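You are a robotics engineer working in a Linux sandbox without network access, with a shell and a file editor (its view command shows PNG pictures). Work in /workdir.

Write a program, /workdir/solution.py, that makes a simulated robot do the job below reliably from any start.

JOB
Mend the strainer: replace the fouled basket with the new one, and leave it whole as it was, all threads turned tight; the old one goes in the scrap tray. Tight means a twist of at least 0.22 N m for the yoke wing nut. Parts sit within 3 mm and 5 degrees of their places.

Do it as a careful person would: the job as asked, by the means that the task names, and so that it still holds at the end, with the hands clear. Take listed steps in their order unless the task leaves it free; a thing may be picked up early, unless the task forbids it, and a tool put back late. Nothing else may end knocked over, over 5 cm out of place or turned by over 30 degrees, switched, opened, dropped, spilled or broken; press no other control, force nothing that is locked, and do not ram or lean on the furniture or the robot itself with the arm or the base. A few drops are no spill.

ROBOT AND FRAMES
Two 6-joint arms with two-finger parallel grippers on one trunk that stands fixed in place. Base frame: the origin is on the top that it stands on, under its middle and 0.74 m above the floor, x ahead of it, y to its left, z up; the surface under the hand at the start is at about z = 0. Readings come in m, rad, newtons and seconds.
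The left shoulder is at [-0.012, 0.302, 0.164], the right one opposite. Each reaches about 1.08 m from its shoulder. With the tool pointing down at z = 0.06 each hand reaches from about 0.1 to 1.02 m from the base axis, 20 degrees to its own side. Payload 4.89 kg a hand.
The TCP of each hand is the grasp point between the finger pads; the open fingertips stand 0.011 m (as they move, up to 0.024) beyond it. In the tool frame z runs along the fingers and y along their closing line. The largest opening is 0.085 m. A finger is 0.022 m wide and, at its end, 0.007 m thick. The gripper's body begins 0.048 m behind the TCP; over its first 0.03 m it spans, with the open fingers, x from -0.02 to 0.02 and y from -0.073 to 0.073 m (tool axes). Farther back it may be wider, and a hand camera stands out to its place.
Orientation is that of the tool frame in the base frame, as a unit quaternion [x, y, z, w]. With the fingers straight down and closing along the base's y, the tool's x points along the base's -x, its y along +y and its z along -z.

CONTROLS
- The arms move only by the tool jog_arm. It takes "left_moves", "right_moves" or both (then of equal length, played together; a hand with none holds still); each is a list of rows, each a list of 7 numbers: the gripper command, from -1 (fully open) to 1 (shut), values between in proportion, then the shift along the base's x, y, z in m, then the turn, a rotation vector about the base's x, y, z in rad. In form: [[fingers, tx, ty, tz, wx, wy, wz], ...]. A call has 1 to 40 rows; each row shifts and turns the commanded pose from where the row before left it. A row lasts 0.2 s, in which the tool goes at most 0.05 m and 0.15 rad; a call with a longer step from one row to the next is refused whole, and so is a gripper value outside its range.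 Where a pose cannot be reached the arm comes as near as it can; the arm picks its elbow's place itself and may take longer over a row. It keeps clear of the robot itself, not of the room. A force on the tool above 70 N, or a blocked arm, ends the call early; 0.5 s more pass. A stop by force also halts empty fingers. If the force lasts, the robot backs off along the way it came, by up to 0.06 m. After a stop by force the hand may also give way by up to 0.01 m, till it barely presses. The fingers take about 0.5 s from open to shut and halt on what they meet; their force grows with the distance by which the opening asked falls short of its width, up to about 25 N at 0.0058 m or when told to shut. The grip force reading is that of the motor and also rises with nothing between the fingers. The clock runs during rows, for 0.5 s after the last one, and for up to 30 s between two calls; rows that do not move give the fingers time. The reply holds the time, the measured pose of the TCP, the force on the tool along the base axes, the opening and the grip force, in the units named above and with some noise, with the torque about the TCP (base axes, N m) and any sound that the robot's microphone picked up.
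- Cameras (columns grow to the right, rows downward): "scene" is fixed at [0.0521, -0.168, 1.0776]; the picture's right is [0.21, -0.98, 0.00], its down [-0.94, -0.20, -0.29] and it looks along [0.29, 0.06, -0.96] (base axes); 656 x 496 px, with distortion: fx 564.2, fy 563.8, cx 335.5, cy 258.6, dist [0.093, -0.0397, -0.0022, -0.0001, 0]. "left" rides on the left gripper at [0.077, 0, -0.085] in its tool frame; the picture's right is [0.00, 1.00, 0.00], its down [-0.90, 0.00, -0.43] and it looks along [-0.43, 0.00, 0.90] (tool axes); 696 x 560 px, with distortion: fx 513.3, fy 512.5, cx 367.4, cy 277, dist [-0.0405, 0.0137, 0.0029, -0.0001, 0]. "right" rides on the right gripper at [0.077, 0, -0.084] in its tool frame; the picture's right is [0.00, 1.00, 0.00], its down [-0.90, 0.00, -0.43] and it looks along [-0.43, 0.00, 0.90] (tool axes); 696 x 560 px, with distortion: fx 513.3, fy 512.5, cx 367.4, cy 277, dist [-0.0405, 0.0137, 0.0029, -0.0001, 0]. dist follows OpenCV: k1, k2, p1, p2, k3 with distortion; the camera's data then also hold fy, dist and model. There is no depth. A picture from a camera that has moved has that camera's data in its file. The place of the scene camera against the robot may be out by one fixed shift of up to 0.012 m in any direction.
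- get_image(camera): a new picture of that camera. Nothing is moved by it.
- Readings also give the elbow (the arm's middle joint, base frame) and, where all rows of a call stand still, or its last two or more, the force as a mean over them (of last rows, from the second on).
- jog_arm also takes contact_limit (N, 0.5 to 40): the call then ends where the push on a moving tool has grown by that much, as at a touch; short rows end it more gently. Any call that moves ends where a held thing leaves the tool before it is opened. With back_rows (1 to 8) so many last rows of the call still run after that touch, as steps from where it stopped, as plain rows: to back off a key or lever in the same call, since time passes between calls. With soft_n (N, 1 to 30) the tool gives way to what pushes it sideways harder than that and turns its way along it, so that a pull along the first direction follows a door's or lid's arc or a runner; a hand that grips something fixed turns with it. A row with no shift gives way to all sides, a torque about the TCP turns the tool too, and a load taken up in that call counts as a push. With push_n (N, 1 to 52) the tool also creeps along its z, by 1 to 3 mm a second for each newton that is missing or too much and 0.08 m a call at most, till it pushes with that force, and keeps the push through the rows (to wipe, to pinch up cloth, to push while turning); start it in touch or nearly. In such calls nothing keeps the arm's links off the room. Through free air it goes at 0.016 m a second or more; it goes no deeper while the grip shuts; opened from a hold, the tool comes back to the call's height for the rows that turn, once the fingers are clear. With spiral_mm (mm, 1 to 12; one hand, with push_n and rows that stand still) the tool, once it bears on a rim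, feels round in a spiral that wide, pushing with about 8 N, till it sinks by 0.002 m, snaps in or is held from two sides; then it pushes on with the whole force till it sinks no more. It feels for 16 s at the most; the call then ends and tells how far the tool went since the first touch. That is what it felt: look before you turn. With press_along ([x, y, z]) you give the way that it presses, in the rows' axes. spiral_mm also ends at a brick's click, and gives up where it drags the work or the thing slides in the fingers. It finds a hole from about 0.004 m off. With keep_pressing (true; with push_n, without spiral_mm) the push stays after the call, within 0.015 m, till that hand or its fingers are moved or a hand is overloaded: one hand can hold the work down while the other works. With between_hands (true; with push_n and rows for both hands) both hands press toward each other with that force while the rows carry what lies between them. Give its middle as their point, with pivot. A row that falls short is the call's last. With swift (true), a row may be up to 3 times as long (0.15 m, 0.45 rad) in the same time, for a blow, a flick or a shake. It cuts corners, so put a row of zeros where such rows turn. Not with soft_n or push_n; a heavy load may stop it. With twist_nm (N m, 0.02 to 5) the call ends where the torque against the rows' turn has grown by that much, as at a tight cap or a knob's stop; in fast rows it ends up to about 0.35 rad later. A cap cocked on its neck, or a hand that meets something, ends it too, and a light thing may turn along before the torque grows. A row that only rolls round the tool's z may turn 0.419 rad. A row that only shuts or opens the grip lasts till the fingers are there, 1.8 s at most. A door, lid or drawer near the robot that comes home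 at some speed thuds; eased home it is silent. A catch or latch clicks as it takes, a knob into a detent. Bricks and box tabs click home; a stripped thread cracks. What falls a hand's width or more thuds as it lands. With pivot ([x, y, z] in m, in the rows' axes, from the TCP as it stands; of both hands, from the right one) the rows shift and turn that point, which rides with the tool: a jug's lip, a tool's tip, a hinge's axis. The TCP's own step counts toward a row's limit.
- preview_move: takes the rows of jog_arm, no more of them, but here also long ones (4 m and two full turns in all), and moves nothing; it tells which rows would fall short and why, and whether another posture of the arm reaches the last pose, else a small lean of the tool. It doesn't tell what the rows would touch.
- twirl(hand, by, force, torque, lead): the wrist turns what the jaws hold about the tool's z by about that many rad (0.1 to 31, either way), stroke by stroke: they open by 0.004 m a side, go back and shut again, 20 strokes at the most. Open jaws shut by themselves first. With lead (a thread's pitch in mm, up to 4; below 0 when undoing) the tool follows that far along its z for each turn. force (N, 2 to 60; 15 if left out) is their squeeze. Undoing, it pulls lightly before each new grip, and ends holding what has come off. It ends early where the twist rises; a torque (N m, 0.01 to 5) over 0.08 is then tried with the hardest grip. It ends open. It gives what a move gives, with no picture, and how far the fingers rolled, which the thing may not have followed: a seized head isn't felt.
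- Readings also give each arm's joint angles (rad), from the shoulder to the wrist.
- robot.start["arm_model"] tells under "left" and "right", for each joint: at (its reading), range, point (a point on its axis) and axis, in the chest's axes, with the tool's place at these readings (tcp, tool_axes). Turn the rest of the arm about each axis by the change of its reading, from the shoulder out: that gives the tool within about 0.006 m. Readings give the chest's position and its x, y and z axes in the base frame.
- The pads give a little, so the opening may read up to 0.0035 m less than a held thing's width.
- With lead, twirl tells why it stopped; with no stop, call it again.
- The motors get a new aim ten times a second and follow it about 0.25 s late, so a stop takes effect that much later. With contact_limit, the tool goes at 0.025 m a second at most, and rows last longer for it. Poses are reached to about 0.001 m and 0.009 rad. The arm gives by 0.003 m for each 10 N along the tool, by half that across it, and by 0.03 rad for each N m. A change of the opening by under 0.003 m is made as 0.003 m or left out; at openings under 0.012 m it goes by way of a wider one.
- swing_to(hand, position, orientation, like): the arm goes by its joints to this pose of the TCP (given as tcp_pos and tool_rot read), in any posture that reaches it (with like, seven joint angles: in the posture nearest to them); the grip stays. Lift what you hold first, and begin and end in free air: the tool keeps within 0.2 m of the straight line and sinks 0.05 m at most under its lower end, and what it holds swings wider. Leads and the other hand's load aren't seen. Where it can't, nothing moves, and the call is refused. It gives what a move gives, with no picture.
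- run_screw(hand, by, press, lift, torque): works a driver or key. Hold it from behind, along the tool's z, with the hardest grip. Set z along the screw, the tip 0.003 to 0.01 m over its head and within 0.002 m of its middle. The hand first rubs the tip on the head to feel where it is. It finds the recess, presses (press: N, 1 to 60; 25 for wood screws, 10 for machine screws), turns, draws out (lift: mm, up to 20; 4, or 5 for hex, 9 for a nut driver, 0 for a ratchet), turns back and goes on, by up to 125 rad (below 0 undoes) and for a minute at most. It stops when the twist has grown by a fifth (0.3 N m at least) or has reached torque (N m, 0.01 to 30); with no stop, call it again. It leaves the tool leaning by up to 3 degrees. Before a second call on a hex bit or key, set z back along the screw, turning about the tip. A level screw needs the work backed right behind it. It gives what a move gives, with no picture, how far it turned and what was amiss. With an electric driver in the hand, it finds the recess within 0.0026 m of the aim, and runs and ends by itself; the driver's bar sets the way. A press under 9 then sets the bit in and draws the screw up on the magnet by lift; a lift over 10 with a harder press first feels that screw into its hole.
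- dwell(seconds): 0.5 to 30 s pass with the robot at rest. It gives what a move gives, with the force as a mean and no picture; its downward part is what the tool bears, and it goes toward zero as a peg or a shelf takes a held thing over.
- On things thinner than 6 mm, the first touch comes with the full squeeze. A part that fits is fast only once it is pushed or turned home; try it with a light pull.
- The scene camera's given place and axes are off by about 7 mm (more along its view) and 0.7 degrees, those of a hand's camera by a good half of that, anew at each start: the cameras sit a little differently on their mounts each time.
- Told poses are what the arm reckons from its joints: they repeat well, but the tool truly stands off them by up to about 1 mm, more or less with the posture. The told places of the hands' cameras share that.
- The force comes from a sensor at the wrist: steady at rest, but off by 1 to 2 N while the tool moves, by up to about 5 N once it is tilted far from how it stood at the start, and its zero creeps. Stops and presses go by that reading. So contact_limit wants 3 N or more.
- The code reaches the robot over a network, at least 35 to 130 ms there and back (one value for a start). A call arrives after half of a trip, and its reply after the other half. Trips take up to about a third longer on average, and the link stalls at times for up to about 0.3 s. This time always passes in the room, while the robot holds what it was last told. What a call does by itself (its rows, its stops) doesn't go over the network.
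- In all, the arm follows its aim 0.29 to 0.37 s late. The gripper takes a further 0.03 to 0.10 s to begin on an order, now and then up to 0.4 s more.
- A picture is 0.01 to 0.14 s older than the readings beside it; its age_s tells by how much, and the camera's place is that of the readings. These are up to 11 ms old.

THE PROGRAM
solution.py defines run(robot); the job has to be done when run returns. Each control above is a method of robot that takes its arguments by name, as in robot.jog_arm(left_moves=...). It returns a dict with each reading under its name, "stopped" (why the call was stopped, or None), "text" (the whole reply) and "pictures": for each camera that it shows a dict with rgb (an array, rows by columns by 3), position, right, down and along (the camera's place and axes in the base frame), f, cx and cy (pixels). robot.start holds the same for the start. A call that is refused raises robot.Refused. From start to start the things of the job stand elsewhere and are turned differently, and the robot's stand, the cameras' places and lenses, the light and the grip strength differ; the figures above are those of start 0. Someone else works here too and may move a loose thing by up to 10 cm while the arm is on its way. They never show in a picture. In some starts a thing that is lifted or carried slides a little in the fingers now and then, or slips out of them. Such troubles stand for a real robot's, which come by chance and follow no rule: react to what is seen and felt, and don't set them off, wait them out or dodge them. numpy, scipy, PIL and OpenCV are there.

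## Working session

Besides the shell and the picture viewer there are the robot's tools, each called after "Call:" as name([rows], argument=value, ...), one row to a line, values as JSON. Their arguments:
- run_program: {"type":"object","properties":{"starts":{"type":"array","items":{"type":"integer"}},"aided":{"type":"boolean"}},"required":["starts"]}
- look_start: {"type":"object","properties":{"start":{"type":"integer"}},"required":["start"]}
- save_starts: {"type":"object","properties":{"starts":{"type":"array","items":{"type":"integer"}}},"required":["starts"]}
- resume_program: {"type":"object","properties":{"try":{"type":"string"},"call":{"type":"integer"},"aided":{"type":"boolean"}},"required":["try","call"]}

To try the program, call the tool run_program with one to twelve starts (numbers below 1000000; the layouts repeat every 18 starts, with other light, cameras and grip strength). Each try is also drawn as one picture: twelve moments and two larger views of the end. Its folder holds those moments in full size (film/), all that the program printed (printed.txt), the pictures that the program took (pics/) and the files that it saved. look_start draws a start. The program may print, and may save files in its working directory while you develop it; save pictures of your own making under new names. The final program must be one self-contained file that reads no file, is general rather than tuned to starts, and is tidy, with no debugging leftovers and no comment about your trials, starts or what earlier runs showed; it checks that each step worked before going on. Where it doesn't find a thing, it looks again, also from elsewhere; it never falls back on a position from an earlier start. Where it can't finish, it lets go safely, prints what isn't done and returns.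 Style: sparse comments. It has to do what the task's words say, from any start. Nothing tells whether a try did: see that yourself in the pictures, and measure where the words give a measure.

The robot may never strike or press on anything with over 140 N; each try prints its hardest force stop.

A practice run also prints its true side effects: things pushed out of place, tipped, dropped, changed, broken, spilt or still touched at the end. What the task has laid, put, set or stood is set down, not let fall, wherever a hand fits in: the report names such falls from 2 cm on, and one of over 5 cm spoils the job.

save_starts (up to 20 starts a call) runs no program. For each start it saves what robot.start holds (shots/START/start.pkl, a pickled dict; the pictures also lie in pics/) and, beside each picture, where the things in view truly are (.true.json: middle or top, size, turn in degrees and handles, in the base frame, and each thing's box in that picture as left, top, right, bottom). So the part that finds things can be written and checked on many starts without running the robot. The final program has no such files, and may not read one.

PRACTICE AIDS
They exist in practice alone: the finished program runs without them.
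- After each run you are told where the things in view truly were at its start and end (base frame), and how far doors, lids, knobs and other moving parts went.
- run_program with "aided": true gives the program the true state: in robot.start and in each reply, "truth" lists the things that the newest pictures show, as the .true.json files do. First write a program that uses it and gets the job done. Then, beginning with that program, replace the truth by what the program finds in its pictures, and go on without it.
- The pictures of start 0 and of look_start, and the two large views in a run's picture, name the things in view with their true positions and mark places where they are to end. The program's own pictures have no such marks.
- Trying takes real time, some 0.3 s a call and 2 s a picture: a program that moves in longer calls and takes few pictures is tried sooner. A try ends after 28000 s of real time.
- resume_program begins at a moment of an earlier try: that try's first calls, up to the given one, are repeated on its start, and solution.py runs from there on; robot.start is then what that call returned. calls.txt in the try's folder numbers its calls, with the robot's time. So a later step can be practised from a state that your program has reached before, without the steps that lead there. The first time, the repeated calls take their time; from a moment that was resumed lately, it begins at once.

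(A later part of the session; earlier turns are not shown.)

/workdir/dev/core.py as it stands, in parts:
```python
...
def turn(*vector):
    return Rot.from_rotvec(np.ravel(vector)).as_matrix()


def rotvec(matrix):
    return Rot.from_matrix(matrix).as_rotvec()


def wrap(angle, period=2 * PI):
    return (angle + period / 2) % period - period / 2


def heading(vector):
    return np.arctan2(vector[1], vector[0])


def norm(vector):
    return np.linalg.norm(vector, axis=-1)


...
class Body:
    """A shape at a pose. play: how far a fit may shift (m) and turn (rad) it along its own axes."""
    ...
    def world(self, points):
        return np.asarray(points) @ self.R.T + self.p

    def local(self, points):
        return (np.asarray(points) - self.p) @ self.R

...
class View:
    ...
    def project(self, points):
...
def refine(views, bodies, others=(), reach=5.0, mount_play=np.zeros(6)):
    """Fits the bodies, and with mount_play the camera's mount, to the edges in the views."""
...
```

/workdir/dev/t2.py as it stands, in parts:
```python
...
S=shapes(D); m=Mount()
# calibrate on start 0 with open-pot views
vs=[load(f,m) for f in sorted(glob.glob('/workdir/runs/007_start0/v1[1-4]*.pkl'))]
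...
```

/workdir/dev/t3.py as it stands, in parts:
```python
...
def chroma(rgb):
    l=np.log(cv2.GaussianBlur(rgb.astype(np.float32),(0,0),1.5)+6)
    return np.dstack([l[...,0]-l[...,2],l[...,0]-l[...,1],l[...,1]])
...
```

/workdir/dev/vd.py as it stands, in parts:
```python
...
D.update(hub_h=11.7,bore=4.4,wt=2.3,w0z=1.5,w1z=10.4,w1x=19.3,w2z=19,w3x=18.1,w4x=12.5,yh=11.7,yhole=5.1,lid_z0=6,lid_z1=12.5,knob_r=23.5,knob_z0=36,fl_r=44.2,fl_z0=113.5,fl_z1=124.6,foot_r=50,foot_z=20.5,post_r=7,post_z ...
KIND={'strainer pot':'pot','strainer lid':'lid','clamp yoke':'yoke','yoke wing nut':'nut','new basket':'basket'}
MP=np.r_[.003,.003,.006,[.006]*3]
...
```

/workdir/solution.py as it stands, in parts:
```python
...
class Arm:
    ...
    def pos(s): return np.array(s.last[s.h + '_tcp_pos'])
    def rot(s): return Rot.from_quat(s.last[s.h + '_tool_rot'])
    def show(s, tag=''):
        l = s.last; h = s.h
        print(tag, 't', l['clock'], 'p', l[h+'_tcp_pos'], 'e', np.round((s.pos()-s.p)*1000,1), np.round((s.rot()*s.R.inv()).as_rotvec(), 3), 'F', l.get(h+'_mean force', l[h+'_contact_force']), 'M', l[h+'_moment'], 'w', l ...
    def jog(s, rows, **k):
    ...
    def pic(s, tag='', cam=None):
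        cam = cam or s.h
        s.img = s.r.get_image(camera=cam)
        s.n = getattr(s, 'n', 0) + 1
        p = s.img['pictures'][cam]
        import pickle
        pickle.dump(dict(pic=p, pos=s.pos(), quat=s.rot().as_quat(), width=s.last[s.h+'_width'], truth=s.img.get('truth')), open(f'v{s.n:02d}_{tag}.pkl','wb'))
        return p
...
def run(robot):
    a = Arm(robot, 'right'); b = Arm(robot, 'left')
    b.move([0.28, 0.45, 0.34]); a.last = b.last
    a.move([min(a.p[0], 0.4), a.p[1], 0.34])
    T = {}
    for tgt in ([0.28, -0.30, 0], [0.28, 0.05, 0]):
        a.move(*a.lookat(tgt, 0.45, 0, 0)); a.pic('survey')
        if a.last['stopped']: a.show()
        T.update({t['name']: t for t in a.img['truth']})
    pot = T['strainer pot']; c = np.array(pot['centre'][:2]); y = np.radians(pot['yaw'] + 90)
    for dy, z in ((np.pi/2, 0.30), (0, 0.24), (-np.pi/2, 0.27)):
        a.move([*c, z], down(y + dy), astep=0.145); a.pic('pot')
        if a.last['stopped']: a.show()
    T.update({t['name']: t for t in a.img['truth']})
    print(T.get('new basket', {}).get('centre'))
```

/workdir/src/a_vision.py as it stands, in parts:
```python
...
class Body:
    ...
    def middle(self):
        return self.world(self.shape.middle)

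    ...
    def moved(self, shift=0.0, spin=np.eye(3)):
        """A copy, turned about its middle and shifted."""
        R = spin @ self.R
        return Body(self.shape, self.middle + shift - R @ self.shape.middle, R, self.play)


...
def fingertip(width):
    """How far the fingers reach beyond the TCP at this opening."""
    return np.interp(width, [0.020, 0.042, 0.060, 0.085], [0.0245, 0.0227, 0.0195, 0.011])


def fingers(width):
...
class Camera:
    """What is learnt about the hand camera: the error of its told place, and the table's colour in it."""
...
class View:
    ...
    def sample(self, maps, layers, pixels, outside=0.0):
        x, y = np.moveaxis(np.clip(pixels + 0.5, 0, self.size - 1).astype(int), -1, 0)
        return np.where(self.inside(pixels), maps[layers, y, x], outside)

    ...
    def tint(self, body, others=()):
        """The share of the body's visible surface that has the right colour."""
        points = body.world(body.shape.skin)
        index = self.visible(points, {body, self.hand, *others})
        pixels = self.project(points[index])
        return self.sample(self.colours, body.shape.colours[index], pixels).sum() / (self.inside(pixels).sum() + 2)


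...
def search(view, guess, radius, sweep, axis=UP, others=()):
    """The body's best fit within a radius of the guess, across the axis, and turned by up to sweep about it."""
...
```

```bash
cd /workdir && cat > src/b_arm.py <<'E'


# ---------------------------------------------------------------- moving

class Trouble(Exception):
    """A step did not work out."""


def pointing(yaw, pitch=0.0):
    return turn(0, 0, yaw) @ turn(0, pitch, 0) @ DOWN


def yaw_and_lean(R):
    """Splits a tool orientation into a turn about the vertical and a lean (rotation vector) after it."""
    axis = np.cross(-UP, R[:, 2])
    lean = axis / (norm(axis) + 1e-12) * np.arctan2(norm(axis), -R[2, 2])
    return heading((turn(-lean) @ R @ DOWN)[:, 0]), lean


class Arm:
    def __init__(self, robot, side):
        self.robot, self.side, self.now, self.grip = robot, side, robot.start, -1.0
        self.base = np.array(robot.start['arm_model'][side]['point'][0][:2])

    def read(self, name):
        return np.array(self.now[f'{self.side}_{name}'])

    @property
    def p(self):
        return self.read('tcp_pos')

    @property
    def R(self):
        return Rot.from_quat(self.read('tool_rot')).as_matrix()

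    @property
    def width(self):
        return float(self.read('width'))

    def shoulder(self, p, R):
        """The first joint's angle at this tool pose."""
        out = (p - 0.242 * R[:, 2])[:2] - self.base
        return heading(out) - np.arcsin(min(1.0, 0.1333 / norm(out)))

    def roll(self, p, R):
        """About the last joint's angle at this tool pose."""
        return wrap(self.shoulder(p, R) - yaw_and_lean(R)[0])

    def row(self, shift=(0, 0, 0), spin=(0, 0, 0)):
        return [float(x) for x in (self.grip, *shift, *spin)]

    def send(self, rows, **options):
        """Plays the rows and tells why they were stopped, if they were."""
        for i in range(0, len(rows), 40):
            self.now = self.robot.jog_arm(**{f'{self.side}_moves': rows[i:i + 40]}, **options)
            if self.now['stopped']:
                return self.now['stopped']
        return None

    def rows(self, poses, step=0.045, angle=0.14):
        rows, p, R = [], self.p, self.R
        for next_p, next_R in poses:
            shift, spin = next_p - p, rotvec(next_R @ R.T)
            count = int(max(norm(shift) / step, norm(spin) / angle)) + 1
            rows += [self.row(shift / count, spin / count)] * count
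            p, R = next_p, next_R
        return rows

    def route(self, p, R, height):
        """Poses to p by way of a height, round the arm's base and the trunk's pole, with the wrist's roll in range."""
        start, end = np.r_[self.p[:2], max(height, self.p[2])], np.r_[p[:2], max(height, p[2])]
        path = np.linspace(start, end, 200)
        for centre, radius in ((self.base, 0.24), (np.zeros(2), 0.21)):
            radius = min(radius, norm(start[:2] - centre), norm(end[:2] - centre))
            out = path[:, :2] - centre
            path[:, :2] = centre + out * np.maximum(1, radius / norm(out))[:, None]
        run = np.r_[0, np.cumsum(norm(np.diff(path, axis=0)) + 1e-9)]
        (yaw, lean), end_lean = yaw_and_lean(self.R), yaw_and_lean(R)[1]
        joints = self.read('joint angles')
        yaw = joints[0] - joints[6] + wrap(yaw - joints[0] + joints[6])
        end_yaw = self.shoulder(p, R) - self.roll(p, R)
        count = int(max(run[-1] / 0.043, np.hypot(end_yaw - yaw, norm(end_lean - lean)) / 0.135)) + 1
        poses = [(np.array([np.interp(s * run[-1], run, c) for c in path.T]),
                  turn(lean + s * (end_lean - lean)) @ pointing(yaw + s * (end_yaw - yaw)))
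                 for s in np.linspace(0, 1, count + 1)]
        return poses[:1] * 2 * bool(start[2] > self.p[2] + 0.02) + poses[1:] + [poses[-1], (p, R)] * bool(end[2] > p[2])

    def reaches(self, poses):
        rows = self.rows(poses, step=1.0, angle=1.0)
        return 'every row is in reach' in self.robot.preview_move(**{f'{self.side}_moves': rows[:40]})['text']

    def move(self, *poses, step=0.045):
        stopped = self.send(self.rows(poses, step) + [self.row()])
        if stopped:
            raise Trouble(stopped)

    def settle(self, p, R, within=0.25 * MM):
        for _ in range(4):
            if norm((p - self.p)[:2]) < within and abs(p[2] - self.p[2]) < MM and norm(rotvec(R @ self.R.T)) < 0.005:
                break
            self.move((p, R))

    def feel(self, p, limit=4.0):
        """Goes straight to p, or until the tool touches something; tells whether it did."""
        return bool(self.send(self.rows([(p, self.R)], step=0.004), contact_limit=limit))

    def open_to(self, width):
        self.grip = float(np.clip(1 - 2 * width / 0.085, -1, 1))
        return self.row()

    def spin(self, angle, rise=0.0, step=0.4):
        count = int(abs(angle) / step) + 1
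        return [self.row((0, 0, rise / count), (0, 0, angle / count))] * count

    def rest(self):
        """Stands still briefly and gives the vertical force and twist on the tool."""
        self.send([self.row()] * 2)
        return self.read('mean force')[2], self.read('moment')[2]
E
cat > src/c_job.py <<'E'


# ---------------------------------------------------------------- the job

CARRY = 0.208
PITCH = 1.25 * MM
THREAD = 8 * MM
TIGHT = 0.42
FLAT = (0.004, 0.004, 0, 0, 0, 0.1)
FOUND = 0.3
SURVEY = [(0.28, -0.30), (0.28, 0.05), (0.30, -0.52), (0.20, -0.12), (0.36, -0.12), (0.22, 0.20)]
GRIPPER = np.array([(0, 0.05, -0.062, 0.026), (0, -0.05, -0.062, 0.026), (0, 0, -0.08, 0.036), (0, 0, -0.13, 0.045),
                    (0, 0, -0.2, 0.06), (0.08, 0, -0.095, 0.028)])


class Part:
    """A loose part. seat: its place on the pot; entry: the height at which it meets the pot on the way there.

    It is gripped across its y, where it is width wide, with the fingertips tip above its foot."""

    def __init__(self, name, shape, seat, entry, width, opening, tip):
        self.name, self.shape, self.seat = name, shape, np.array(seat) * MM
        self.entry, self.width, self.opening, self.tip = np.array([entry, width, opening, tip]) * MM
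        self.body = None
        self.seated = True

    def grasp(self, body, spin, pitch=0.0):
        """The tool pose that grips the part where that body is."""
        R = body.R @ pointing(spin, pitch)
        return body.world(UP * (self.tip + 0.011 * abs(np.sin(pitch)))) - fingertip(self.width) * R[:, 2], R


class Job:
    def __init__(self, robot):
        self.robot, self.arm, self.camera = robot, Arm(robot, 'right'), Camera()
        self.nuts = [Part('wing nut', NUT, (x, 0, 171), STUD_TOP, 18, 56, 2) for x in (STUD_X, -STUD_X)]
        self.yoke = Part('yoke', YOKE, (0, 0, 159), STUD_TOP, 22, 45, 2)
        self.lid = Part('lid', LID, (0, 0, 119), 125, 48, 70, 20)
        self.old = Part('fouled basket', FOULED, (0, 0, 24), 125, 8, 30, 99)
        self.new = Part('new basket', BASKET, (0, 0, 24), 125, 8, 30, 99)
        self.new.seated = False
        self.parts = [*self.nuts, self.yoke, self.lid, self.old, self.new]
        self.pot = self.tray = self.held = self.in_hand = None
        self.studs = []
        self.grid = np.stack(np.meshgrid(np.arange(0.0, 0.6, 0.005), np.arange(-0.8, 0.4, 0.005), [0]), -1)[:, :, 0]
        self.bare = np.zeros(self.grid.shape[:2], bool)

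    # ---- looking

    def look(self):
        arm = self.arm
        picture = self.robot.get_image(camera=arm.side)['pictures'][arm.side]
        if self.held:
            p, R = self.in_hand
            self.held.body = Body(self.held.shape, arm.p + arm.R @ p, arm.R @ R)
        return View(picture, self.camera, Body(fingers(arm.width), arm.p, arm.R))

    def overlook(self, spot):
        """A view straight down on a spot of the table, which also shows where the table is bare."""
        R = pointing(0, np.arctan2(0.43, 0.9))
        self.go(np.r_[spot[:2], 0.45] - R @ [0.077, 0, -0.084], R, 0.085)
        view = self.look()
        if self.camera.table is None:
            self.camera.table = np.median(view.chroma[:view.size[1] * 2 // 3].reshape(-1, 2), axis=0)
        self.bare |= view.sample(view.colours, TABLE, view.project(self.grid)) > 0
        return view

    def around(self, part=None):
        """The bodies that may hide a part, or with none given the pot."""
        bodies = [other.body for other in self.parts if other is not part and other.body]
        if part and part.seated and part.seat[2] < 0.1:
            return bodies + [Body(BORE, self.pot.p), *self.studs]
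        return bodies + [self.pot] * bool(part)

    def seat(self, part):
        """Where the part belongs on the pot."""
        a, b = (stud.p for stud in self.studs)
        if part.entry < 0.15:
            a, b = self.pot.world([(STUD_X * MM, 0, 0), (-STUD_X * MM, 0, 0)])
        p = (a + b) / 2 + (a - b) * part.seat[0] / (2 * STUD_X * MM) + UP * part.seat[2]
        return Body(part.shape, p, turn(0, 0, heading(a - b)), FLAT)

    def place_pot(self, pot):
        for part in self.parts:
            if part.seated and part.body:
                part.body.p, part.body.R = pot.world(self.pot.local(part.body.p)), pot.R @ self.pot.R.T @ part.body.R
        self.pot = pot
        self.studs = [Body(STUD, pot.world([x * MM, 0, 0]), pot.R, (0.5 * MM, 0.5 * MM, 0, 0, 0, 0))
                      for x in (STUD_X, -STUD_X)]

    def see_pot(self, view):
        pot = self.pot.moved()
        refine([view], [pot], self.around(), reach=3)
        if pot.score < 0.25:
            pot = search(view, self.pot, 0.12, 0.7, others=[self.held.body] if self.held else [])
            if pot.score < 0.25:
                raise Trouble('the pot is not in sight')
        self.place_pot(pot)
        refine([view], self.studs, self.around(), reach=1.5)

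    def see(self, view, part, radius):
        """Updates an upright part's pose from a view, looking within a radius if it is not where it was."""
        others = self.around(part)
        body = Body(part.shape, part.body.p, part.body.R, FLAT)
        refine([view], [body], others, reach=4)
        body.score *= min(1.0, view.tint(body, others) / 0.7)
        if body.score < 0.42:
            guess = Body(part.shape, part.body.p, part.body.R, FLAT)
            body = max(body, search(view, guess, radius, 0 if part is self.lid else PI / 2, others=others),
                       key=lambda fit: fit.score)
        if body.score > FOUND:
            part.body = body
        return body.score > FOUND

    def see_held(self, view):
        """Measures how the held part sits in the fingers."""
        part, arm = self.held, self.arm
        guess = Body(part.shape, part.body.p, part.body.R, (0.003, 0.0005, 0.003, 0.005, 0.05, 0.1))
        body = guess.moved()
        refine([view], [body], reach=5)
        if body.score < 0.42:
            body = max(body, search(view, guess, 0.02, 0.6, arm.R[:, 1]), key=lambda fit: fit.score)
        if body.score < FOUND:
            raise Trouble(f'the {part.name} is not seen in the fingers')
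        part.body = body
        self.in_hand = (body.p - arm.p) @ arm.R, arm.R.T @ body.R

    def survey(self):
        """Finds the strainer, the new basket and the tray, and calibrates the camera on the strainer."""
        best = {shape: Body(shape, np.zeros(3)) for shape in (STRAINER, BASKET, TRAY)}
        for i, spot in enumerate(SURVEY):
            view = self.overlook(spot)
            for shape, known in best.items():
                if known.score < 0.45:
                    guess = Body(shape, [*spot, 0], play=(0.01, 0.01, 0.003, 0, 0, 0.2))
                    best[shape] = max(known, search(view, guess, 0.38, PI / 2), key=lambda fit: fit.score)
            if i >= 2 and min(body.score for body in best.values()) > FOUND:
                break
        else:
            raise Trouble('the strainer, the new basket and the tray were not all found')
        for body in best.values():
            body.p[2] = 0
        self.new.body, self.tray = best[BASKET], best[TRAY]
        self.calibrate(best[STRAINER])

    def calibrate(self, strainer):
        strainer.play = np.array(FLAT)
        views, yaw = [], self.arm.shoulder(strainer.p, DOWN)
        for roll, z in ((2.3, 0.31), (0.77, 0.25), (-0.77, 0.28), (-2.3, 0.24)):
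            self.go(strainer.p + UP * z, pointing(yaw - roll))
            views.append(self.look())
        camera_play = np.array([0.003, 0.003, 0.006, 0.006, 0.006, 0.006])
        refine(views, [strainer], reach=14, camera_play=camera_play)
        self.place_pot(Body(POT, strainer.p, strainer.R, FLAT))
        shown = [*self.nuts, self.yoke, self.lid]
        for part in shown:
            part.body = self.seat(part)
        refine(views, [self.pot, *(part.body for part in shown)], reach=4, camera_play=camera_play)
        if min(self.yoke.body.score, self.lid.body.score) < FOUND:
            raise Trouble('the strainer is not where it was seen')
        self.place_pot(self.pot)

    def find(self, part):
        """Looks down on the part from carrying height, and all over the table if it is not there."""
        spin = min((0, PI), key=lambda s: abs(self.arm.roll(*part.grasp(part.body, s))))
        self.go(np.r_[part.body.p[:2], 0.25], pointing(part.body.yaw + spin), part.opening)
        if self.see(self.look(), part, 0.14):
            return
        for spot in [part.body.p, *SURVEY]:
            if self.see(self.overlook(spot), part, 0.5):
                return
        raise Trouble(f'the {part.name} is not to be found')

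    # ---- planning

    def go(self, p, R, opening=None):
        """Travels to a pose above everything, or directly if it is close by."""
        arm = self.arm
        if opening:
            arm.open_to(opening)
        hang = 0.025
        if self.held:
            hang = max(hang, -((self.held.shape.corners @ self.in_hand[1].T + self.in_hand[0]) @ R[2]).min())
        near = norm((p - arm.p)[:2]) < 0.03 and norm(rotvec(R @ arm.R.T)) < 0.3
        arm.move(*([(p, R)] if near else arm.route(p, R, min(CARRY + hang, 0.345))))

    def clearance(self, p, R, part):
        """How far the hand and the shoulder stay from everything but the part."""
        side = part.opening / 2
        fingers_ = [(0, s * (side + out), z, r) for s in (1, -1) for out, z, r in ((0.002, 0.01, 0.01), (0.012, -0.02, 0.018))]
        balls = np.vstack([GRIPPER, fingers_])
        balls[:, :3] = balls[:, :3] @ R.T + p
        a = self.arm.shoulder(p, R) + PI / 2
        shoulder = [(*self.arm.base + d * np.array([np.cos(a), np.sin(a)]), 0.164, 0.06) for d in (0.09, 0.15)]
        balls = np.vstack([balls, shoulder])
        bodies = [other.body for other in self.parts if other is not part and other.body] + [self.tray, self.pot]
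        points = np.vstack([body.world(body.shape.points[::5]) for body in bodies])
        return (norm(points[:, None] - balls[:, :3]) - balls[:, 3]).min()

    def pick(self, poses, part, cost=lambda p, R: 0.0):
        """The index of the best tool pose that is in reach and clear of other things."""
        arm = self.arm

        def rank(i):
            p, R = poses[i]
            crowding = 0 if part.seated else max(0.0, 0.02 - self.clearance(p, R, part))
            return cost(p, R) + 0.1 * abs(arm.roll(p, R)) + 3 * R[:2, 2] @ R[:2, 2] + 150 * crowding

        for i in sorted(range(len(poses)), key=rank):
            p, R = poses[i]
            if abs(arm.roll(p, R)) < 2.95 and arm.reaches([*arm.route(p + UP * 0.08, R, 0.25)[1::2], (p, R)]):
                return i
        raise Trouble(f'the {part.name} is out of reach')

    def free_spot(self, part):
        """A bare place on the table for the part, with room for the hand."""
        grid = self.grid[..., :2]
        size = 0.5 * np.ptp(part.shape.corners[:, 0])
        room = cv2.distanceTransform(cv2.medianBlur(self.bare.astype(np.uint8), 3), cv2.DIST_L2, 5) * 0.005
        out = grid - self.arm.base
        margins = [room - size - 0.02, norm(grid - self.pot.p[:2]) - 0.16 - size / 2, norm(grid - self.tray.p[:2]) - 0.16,
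                   norm(out) - 0.26, norm(grid) - 0.22, 0.43 - grid[..., 0], grid[..., 0] - 0.15]
        for other in self.parts:
            if other is not part and other.body and not other.seated:
                reach = 0.075 + 0.04 * (other.body.middle[2] > 0.04) + 0.05 * (part.shape.middle[2] > 0.04)
                ends = other.body.world(np.outer([-1, 0, 1], [0.05 * (other is self.yoke), 0, 0]))
                margins += [norm(grid - end[:2]) - reach - 0.5 * (size - 0.02) for end in ends]
        merit = np.minimum(np.min(margins, axis=0), 0.012) - 0.02 * norm(grid - self.pot.p[:2])
        basket = self.new.body.p[:2] - self.arm.base
        if not self.new.seated and part is not self.new and norm(basket) < 0.25:
            swing = heading(out.T).T - np.arcsin(np.minimum(1, 0.1333 / norm(out).clip(0.01))) + PI / 2
            merit -= 0.05 * (swing < heading(basket) + 0.6)
        return self.grid.reshape(-1, 3)[merit.argmax()]

    # ---- gripping and letting go

    def seize(self, part, cost=lambda p, R: 0.0, twist=lambda p, R: 0.0):
        """Closes the fingers on the part."""
        arm = self.arm
        if not part.seated:
            self.find(part)
        elif part.body is None:
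            part.body = self.seat(part)
        spins = [PI * k / 4 for k in range(8)] if part is self.lid and not part.seated else [0, PI]
        pitches = [0, 0.4, -0.4, 0.6, -0.6, 0.8, -0.8] if part is self.new and not part.seated else [0]
        choices = [(spin, pitch) for spin in spins for pitch in pitches]
        spin, pitch = choices[self.pick([part.grasp(part.body, *choice) for choice in choices], part, cost)]
        spin += twist(*part.grasp(part.body, spin))
        p, R = part.grasp(part.body, spin, pitch)
        above = UP * max(0.035, (0.21 - p[2]) * part.seated)
        self.go(p + above, R, part.opening)
        for lower in (True, False):
            view = self.look()
            if part.seated:
                self.see_pot(view)
            was = part.body
            if not self.see(view, part, 0.012 if part.seated else 0.12):
                raise Trouble(f'the {part.name} is not where it was')
            spin -= PI * round(wrap(part.body.yaw - was.yaw) / PI)
            p, R = part.grasp(part.body, spin, pitch)
            if norm((p - arm.p)[:2]) > (0.02 if lower else 0.004) or norm(rotvec(R @ arm.R.T)) > 0.35:
                raise Trouble(f'the {part.name} has moved')
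            if lower:
                arm.move((p + above, R))
                if arm.feel(p, 5):
                    raise Trouble(f'the fingers met something beside the {part.name}')
        arm.settle(p, R, 0.4 * MM)
        self.close_on(part)
        self.in_hand = (part.body.p - p) @ R, R.T @ part.body.R
        self.in_hand[0][0] += (p - arm.p) @ R[:, 0]

    def close_on(self, part):
        self.arm.send([self.arm.open_to(0)])
        if abs(self.arm.width - part.width) > 0.004:
            raise Trouble(f'the fingers missed the {part.name}')

    def lift(self, part):
        """Draws the gripped part off the pot or the table."""
        arm = self.arm
        self.held = part
        way = max(part.entry - part.body.p[2], 0) * part.seated + 0.008
        if arm.feel(arm.p + UP * way, 9 if part in (self.yoke, self.lid) else 6):
            raise Trouble(f'the {part.name} does not come free')
        part.seated = False

    def take(self, part):
        """Picks the part up with the tool upright, first moving it to a better place if need be."""
        self.seize(part)
        self.lift(part)
        if norm(yaw_and_lean(self.arm.R)[1]) > 0.2:
            self.park(part)
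            self.seize(part)
            self.lift(part)

    def holding_at(self, body):
        """The tool pose that puts the held part where that body is."""
        p, R = self.in_hand
        return body.p - body.R @ R.T @ p, body.R @ R.T

    def check_grip(self):
        if abs(self.arm.width - self.held.width) > 0.004:
            raise Trouble(f'the {self.held.name} has left the fingers')

    def let_go(self, body):
        """Opens, backs off and checks that the part stays where that body is."""
        arm, part = self.arm, self.held
        arm.send([arm.open_to(part.opening)])
        self.held, part.body = None, body
        arm.move((arm.p + UP * max(0.04, (0.215 - arm.p[2]) * part.seated), arm.R))
        view = self.look()
        if part.seated:
            self.see_pot(view)
        if not self.see(view, part, 0.02):
            raise Trouble(f'the {part.name} did not stay where it was put')

    def set_down(self, part, spot):
        arm = self.arm
        places = [Body(part.shape, spot, turn(0, 0, yaw)) for yaw in np.arange(12) * PI / 6]
        place = places[self.pick([self.holding_at(body) for body in places], part,
                                 lambda p, R: 0.05 * norm(rotvec(R @ arm.R.T)))]
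        p, R = self.holding_at(place)
        self.go(p + UP * 0.05, R)
        self.check_grip()
        self.see_held(self.look())
        p, R = self.holding_at(place)
        arm.move((p + UP * 0.03, R), (p + UP * 0.01, R), step=0.015)
        arm.feel(p - UP * 0.004, 3.5)
        self.check_grip()
        if arm.p[2] > p[2] + 0.004:
            self.bare &= norm(self.grid - spot) > 0.04
            raise Trouble(f'something lies under the {part.name}')
        self.let_go(place)

    def park(self, part):
        self.set_down(part, self.free_spot(part))

    def fit(self, part):
        """Puts the held part in its place on the pot."""
        arm = self.arm
        spins = np.arange(16) * PI / 8 if part.shape is NUT else (0, PI)
        poses = [self.holding_at(self.seat(part).moved(spin=turn(0, 0, spin))) for spin in spins]
        spin = turn(0, 0, spins[self.pick(poses, part, lambda p, R: (part.shape is NUT) * abs(arm.roll(p, R) + 2.0))])
        rest = part.seat[2] + THREAD * (part.shape is NUT)
        for nudge in ((0, 0), (0, 0), (0.7, 0), (-0.7, 0), (0, 0.7), (0, -0.7)):
            p, R = self.holding_at(self.seat(part).moved(UP * (CARRY - part.seat[2]), spin))
            self.go(p + R @ [-0.012, 0.02, 0], R)
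            self.check_grip()
            view = self.look()
            self.see_held(view)
            self.see_pot(view)
            place = self.seat(part).moved(UP * (rest - part.seat[2]), spin)
            p, R = self.holding_at(place)
            p = p + R @ [*nudge, 0] * MM
            if norm((p - arm.p)[:2]) > 0.035:
                continue
            over = p + UP * (part.entry + 0.004 - rest)
            arm.move((np.r_[p[:2], arm.p[2]], R), (np.r_[p[:2], arm.p[2]], R), (over, R), step=0.02)
            arm.settle(over, R)
            arm.feel(np.r_[arm.p[:2], p[2] - 0.003])
            self.check_grip()
            if arm.p[2] < p[2] + 0.0025:
                part.seated = True
                return self.let_go(place)
            arm.feel(np.r_[arm.p[:2], over[2]], 9)
        raise Trouble(f'the {part.name} does not go into its place')

    # ---- threads

    def regrip(self, nut, angle, z):
        """Opens, turns the wrist back by an angle and grips the nut again."""
        arm = self.arm
        rows = [arm.open_to(nut.opening), *arm.spin(angle), arm.row(np.r_[nut.body.p[:2], z] - arm.p), arm.open_to(0)]
        if arm.send(rows) or abs(arm.width - nut.width) > 0.004:
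            raise Trouble('the fingers missed the wing nut')

    def threaded(self):
        """Whether the gripped nut resists a light pull."""
        arm = self.arm
        start = arm.p
        held = arm.feel(start + UP * 0.005, 3.5) and arm.p[2] < start[2] + 0.004
        if held:
            arm.move((start, arm.R))
        return held

    def seize_nut(self, nut, low, high):
        """Grips a nut on its stud with the wrist's roll between low and high; the hub allows a little skew."""
        def excess(p, R):
            roll = self.arm.roll(p, R)
            return roll - np.clip(roll, low, high)

        self.seize(nut, lambda p, R: 10 * abs(excess(p, R)), excess)

    def unscrew(self, nut):
        arm = self.arm
        self.seize_nut(nut, 0.3, 2.85)
        lowest = nut.seat[2] + nut.tip + fingertip(nut.width)
        for _ in range(24):
            if arm.send(arm.spin(PI, PITCH / 2), twist_nm=1.2):
                raise Trouble('the wing nut does not turn')
            nut.body.p[2] = min(nut.body.p[2] + PITCH / 2, nut.seat[2] + THREAD)
            if nut.body.p[2] > nut.seat[2] + THREAD - 0.2 * MM and not self.threaded():
                return self.lift(nut)
            self.regrip(nut, -PI, lowest + nut.body.p[2] - nut.seat[2])
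        raise Trouble('the wing nut does not come off')

    def screw_down(self, nut):
        arm = self.arm
        self.seize_nut(nut, -2.85, -0.3)
        lowest = nut.seat[2] + nut.tip + fingertip(nut.width)
        caught = False
        for _ in range(24):
            left = nut.body.p[2] - nut.seat[2]
            push = [arm.row((0, 0, -MM))] * (not caught)
            if arm.send(push + arm.spin(-PI, -PITCH / 2, 0.4 if left > 1.5 * MM else 0.25), twist_nm=0.15):
                if left > 2.5 * MM:
                    raise Trouble('the wing nut binds on its thread')
                nut.body.p[2] = nut.seat[2]
                return
            if not caught:
                start = arm.p
                caught = self.threaded()
                if not caught:
                    arm.feel(start)
            nut.body.p[2] = max(nut.body.p[2] - caught * PITCH / 2, nut.seat[2])
            self.regrip(nut, PI, lowest + nut.body.p[2] - nut.seat[2])
        raise Trouble('the wing nut does not run down')

    def tighten(self, nut):
        arm = self.arm
        self.seize_nut(nut, -2.85, 0.3)
        zero = arm.rest()[1]
        while arm.read('joint angles')[6] < 2.9:
            twist = arm.read('moment')[2] - zero
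            if twist > TIGHT:
                return
            if arm.send(arm.spin(-np.clip((TIGHT + 0.04 - twist) / 1.6, 0.04, 0.25), step=0.1)):
                break
        raise Trouble('the wing nut does not get tight')

    def leave(self, nut):
        arm = self.arm
        arm.send([arm.open_to(nut.opening)])
        arm.move((arm.p + UP * 0.035, arm.R))
        view = self.look()
        self.see_pot(view)
        if not self.see(view, nut, 0.004):
            raise Trouble('the wing nut is not down on the yoke')

    # ---- steps

    def remove(self, part):
        if self.held is not part:
            if part.shape is NUT and part.seated:
                self.unscrew(part)
            else:
                self.take(part)
        self.park(part)

    def scrap(self, part):
        if self.held is not part:
            self.take(part)
        self.set_down(part, self.tray.p + UP * 0.004)

    def install(self, part):
        if not part.seated:
            if self.held is not part:
                self.take(part)
            self.fit(part)
        if part.shape is NUT:
            self.screw_down(part)
            self.leave(part)

    def fasten(self, nut):
        self.tighten(nut)
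        self.leave(nut)

    def recover(self):
        """Gets the hand clear after a trouble, keeping a part that is still in it."""
        arm = self.arm
        if self.held and abs(arm.width - self.held.width) > 0.004:
            self.held = None
        if not self.held:
            arm.send([arm.open_to(min(arm.width + 0.02, 0.085))])
        if arm.p[2] < 0.25:
            arm.feel(arm.p + UP * 0.04, 12)

    def attempt(self, action, *parts):
        for tries_left in (3, 2, 1, 0):
            try:
                return action(*parts)
            except (Trouble, self.robot.Refused) as trouble:
                print(f'{action.__name__}: {trouble}')
                self.recover()
                if not tries_left:
                    raise

    def steps(self):
        outer = [*self.nuts, self.yoke, self.lid]
        return [('find the parts', self.survey),
                *((f'take off the {part.name}', self.remove, part) for part in outer),
                ('put the fouled basket in the tray', self.scrap, self.old),
                *((f'put on the {part.name}', self.install, part) for part in [self.new, *outer[::-1]]),
                *(('tighten the wing nut', self.fasten, nut) for nut in self.nuts[::-1])]

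    def run(self):
        left = Arm(self.robot, 'left')
        left.move((np.array([0.28, 0.45, 0.34]), left.R))
        self.arm.now = left.now
        self.arm.move((np.minimum(self.arm.p, [0.4, 1, 0.34]), self.arm.R))
        steps = self.steps()
        try:
            while steps:
                self.attempt(*steps[0][1:])
                steps.pop(0)
        except (Trouble, self.robot.Refused):
            print('Not done:', '; '.join(step[0] for step in steps))
        self.arm.move((np.r_[self.arm.p[:2], 0.33], self.arm.R))


def run(robot):
    Job(robot).run()
E
cat > src/z_dev.py <<'E'


# ================================================================ DEV
import pickle, functools, time, traceback
np.set_printoptions(precision=1, suppress=True, linewidth=200)
_LOG = open('log.txt', 'w', buffering=1)
_J = {}
def L(*a): print(f"[{_J['job'].arm.now['clock']:6.1f} c{_J['calls']}]", *a, file=_LOG)
def _b(b): return f"{b.p*1000} y{np.degrees(b.yaw):.1f} t{np.degrees(b.tilt):.1f} s{b.score:.2f}/{b.seen:.0f}"
def _truth(name, b):
    key = {'wing nut': 'yoke wing nut', 'yoke': 'clamp yoke', 'lid': 'strainer lid', 'pot': 'strainer pot'}.get(name, name)
    T = [t for t in _J.get('truth') or [] if 'centre' in t and (t['name'] == key or (key == 'fouled basket' and 'basket' in t['name'] and 'new' not in t['name']))]
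    if not T: return ''
    t = min(T, key=lambda t: norm(b.middle - t['centre']))
    return f" | err {(b.middle - t['centre'])*1000} a{np.degrees(wrap(b.yaw-np.radians(t['yaw']),PI)):.0f} tilt{t.get('tilt')}"
class _Robot:
    def __init__(s, r): s.r = r; s.start = r.start; s.Refused = r.Refused
    def jog_arm(s, **k):
        _J['calls'] += 1
        o = s.r.jog_arm(**k); rows = k.get('right_moves')
        if rows:
            d = np.sum(rows, 0)
            print(f"   {_J['calls']} t{o['clock']:.1f} n{len(rows)} g{rows[-1][0]:.1f} d{d[1:4]*1000} w{d[4:]*57.3} {[(a,b) for a,b in k.items() if 'moves' not in a] or ''} -> p{np.array(o['right_tcp_pos'])*1000} F{np.array(o.get('right_mean force',o['right_contact_force']))} M{o['right_moment'][2]:.2f} w{o['right_width']*1000:.1f} j6 {o['right_joint angles'][6]:.2f}", o['stopped'] or '', [x[:160] for x in o['text'].split('\n') if x and not x.startswith(('left','right','chest','clock'))] or '', file=_LOG)
        return o
    def preview_move(s, **k):
        _J['calls'] += 1
        o = s.r.preview_move(**k)
        if 'every row' not in o['text']: L('preview', o['text'][:300].replace('\n', ' '))
        return o
    def get_image(s, **k):
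        _J['calls'] += 1
        o = s.r.get_image(**k); _J['truth'] = o.get('truth'); _J['pic'] = o['pictures'][k['camera']]
        return o
def _wrap(name, after=None):
    f = getattr(Job, name)
    @functools.wraps(f)
    def g(self, *a, **k):
        if not after: L('>>', name, *[getattr(x, 'name', '') for x in a if isinstance(x, Part)])
        try: r = f(self, *a, **k)
        except Trouble as e:
            L('!!', name, e); raise
        if after: after(self, r, *a)
        return r
    setattr(Job, name, g)
def _looked(job, v):
    _J['n'] += 1; a = job.arm
    pickle.dump(dict(pic=_J['pic'], pos=a.p, quat=a.read('tool_rot'), width=a.width, truth=_J['truth'], error=job.camera.error, table=job.camera.table), open(f"v{_J['n']:03d}.pkl", 'wb'))
    L('look', _J['n'])
_wrap('look', _looked)
_wrap('see_pot', lambda j, r, v: L('  pot', _b(j.pot), _truth('pot', j.pot), 'studs', [(f"{(s.p-j.pot.world([x*MM,0,0]))[:2]*1000}", round(float(s.score), 2)) for s, x in zip(j.studs, (58, -58))]))
_wrap('see', lambda j, r, v, part, *a: L('  see', part.name, r, _b(part.body), _truth(part.name, part.body)))
_wrap('see_held', lambda j, r, v: L('  held', _b(j.held.body), 'rel', j.in_hand[0]*1000, np.degrees(rotvec(j.in_hand[1] @ DOWN)), _truth(j.held.name, j.held.body)))
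_wrap('calibrate', lambda j, r, s: L('  camera', j.camera.error*1000, *['\n      ' + _b(p.body) + _truth(p.name, p.body) for p in j.parts if p.body]))
_wrap('free_spot', lambda j, r, p: L('  spot', r*1000))
for _n in 'survey find seize lift set_down fit unscrew screw_down tighten leave let_go recover'.split(): _wrap(_n)
_attempt = Job.attempt
def _att(self, action, *parts):
    _J['step'] += 1
    L('== step', _J['step'], action.__name__, *[p.name for p in parts])
    if _J['step'] < FIRST: return
    if _J['step'] > LAST: raise Trouble('dev stop')
    d = dict(self.__dict__); d.pop('robot'); d.pop('arm')
    def enc(o):
        if isinstance(o, Body): return ('B', [k for k, v in globals().items() if v is o.shape and k.isupper()][0], o.p, o.R, o.play)
        return o
    pickle.dump(dict(calls=_J['calls'], grip=self.arm.grip, pot=enc(self.pot), tray=enc(self.tray), bare=self.bare, error=self.camera.error, table=self.camera.table, parts=[(enc(p.body), p.seated) for p in self.parts]), open(f"state{_J['step']:02d}.pk", 'wb'))
    return _attempt(self, action, *parts)
Job.attempt = _att
def run(robot):
    _J.update(calls=0, n=0, step=0)
    job = _J['job'] = Job(_Robot(robot))
    try:
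        if STATE:
            import base64, zlib
            s = pickle.loads(zlib.decompress(base64.b64decode(STATE)))
            dec = lambda o: o and Body(globals()[o[1]], *o[2:])
            job.pot = dec(s['pot']); job.tray = dec(s['tray']); job.bare = s['bare']; job.camera.error = s['error']; job.camera.table = s['table']; job.arm.grip = s['grip']; _J['calls'] = s['calls']
            job.place_pot(job.pot)
            for p, (b, seated) in zip(job.parts, s['parts']): p.body, p.seated = dec(b), seated
            Job.clear_start = lambda self: None
        job.run()
    except Exception:
        traceback.print_exc(file=_LOG); raise
    L('end cpu', round(time.process_time()))
E
cat > build.py <<'E'
import sys, base64, zlib, pickle
# build.py final | build.py dev [LAST] [statefile]
src = ''.join(open(f'/workdir/src/{n}.py').read() for n in ('a_vision', 'b_arm', 'c_job'))
if sys.argv[1] == 'dev':
    last = int(sys.argv[2]) if len(sys.argv) > 2 else 99
    first, state = 0, ''
    if len(sys.argv) > 3:
        raw = open(sys.argv[3], 'rb').read(); first = int(sys.argv[3][-5:-3]); state = base64.b64encode(zlib.compress(raw)).decode()
        print('resume at call', pickle.loads(raw)['calls'])
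    src += open('/workdir/src/z_dev.py').read() + f'\nFIRST, LAST, STATE = {first}, {last}, {state!r}\n'
    import os
    if os.path.exists('/workdir/src/zz_extra.py'): src += open('/workdir/src/zz_extra.py').read()
open('/workdir/solution.py', 'w').write(src)
compile(src, 'solution.py', 'exec')
E
python3 - <<'E'
import re
s=open('/workdir/src/c_job.py').read()
s=s.replace('''    def run(self):
        left = Arm(self.robot, 'left')
        left.move((np.array([0.28, 0.45, 0.34]), left.R))
        self.arm.now = left.now
        self.arm.move((np.minimum(self.arm.p, [0.4, 1, 0.34]), self.arm.R))
        steps''','''    def clear_start(self):
        left = Arm(self.robot, 'left')
        left.move((np.array([0.28, 0.45, 0.34]), left.R))
        self.arm.now = left.now
        self.arm.move((np.minimum(self.arm.p, [0.4, 1, 0.34]), self.arm.R))

    def run(self):
        self.clear_start()
        steps''')
open('/workdir/src/c_job.py','w').write(s)
E
python3 build.py dev 2
```

```text
(no output)
```

Call:
run_program(starts=[34], aided=true)

```text
start 34: the program ran to its end; ended at 175 s after 79 calls; force stops 0; side effects: sea nut1 is still touched; picture: runs/014_start34/film.png
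truly, at the start (base frame, m): strainer pot middle [0.291, -0.108, 0.094], turned -97.0 degrees; new basket middle [0.366, -0.333, 0.061], turned 144.0 degrees; strainer lid middle [0.291, -0.108, 0.139], turned -97.0 degrees; clamp yoke middle [0.291, -0.108, 0.165], turned -97.0 degrees; yoke wing nut middle [0.298, -0.05, 0.183], turned -97.0 degrees; yoke wing nut middle [0.285, -0.165, 0.183], turned -97.0 degrees; scrap tray top [0.276, 0.133, 0.004], turned -87.0 degrees; leaflet middle [0.587, -0.08, 0.133], turned -102.0 degrees; scrap tray middle [0.276, 0.133, 0.015], turned -87.0 degrees
truly, at the end (base frame, m): strainer pot middle [0.292, -0.106, 0.094], turned -96.0 degrees; new basket middle [0.366, -0.333, 0.061], turned 144.0 degrees; strainer lid middle [0.292, -0.106, 0.139], turned -96.0 degrees; clamp yoke middle [0.292, -0.106, 0.165], turned -96.0 degrees; yoke wing nut middle [0.298, -0.048, 0.183], turned -96.0 degrees; yoke wing nut middle [0.415, 0.03, 0.314], turned 7.0 degrees; scrap tray top [0.276, 0.133, 0.004], turned -87.0 degrees; leaflet middle [0.587, -0.08, 0.133], turned -102.0 degrees; scrap tray middle [0.276, 0.133, 0.015], turned -87.0 degrees
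remove: the wing nut is not seen in the fingers
remove: the wing nut is not seen in the fingers
remove: the wing nut is not seen in the fingers
remove: the wing nut is not seen in the fingers
Not done: take off the wing nut; take off the wing nut; take off the yoke; take off the lid; put the fouled basket in the tray; put on the new basket; put on the lid; put on the yoke; put on the wing nut; put on the wing nut; tighten the wing nut; tighten the wing nut
```

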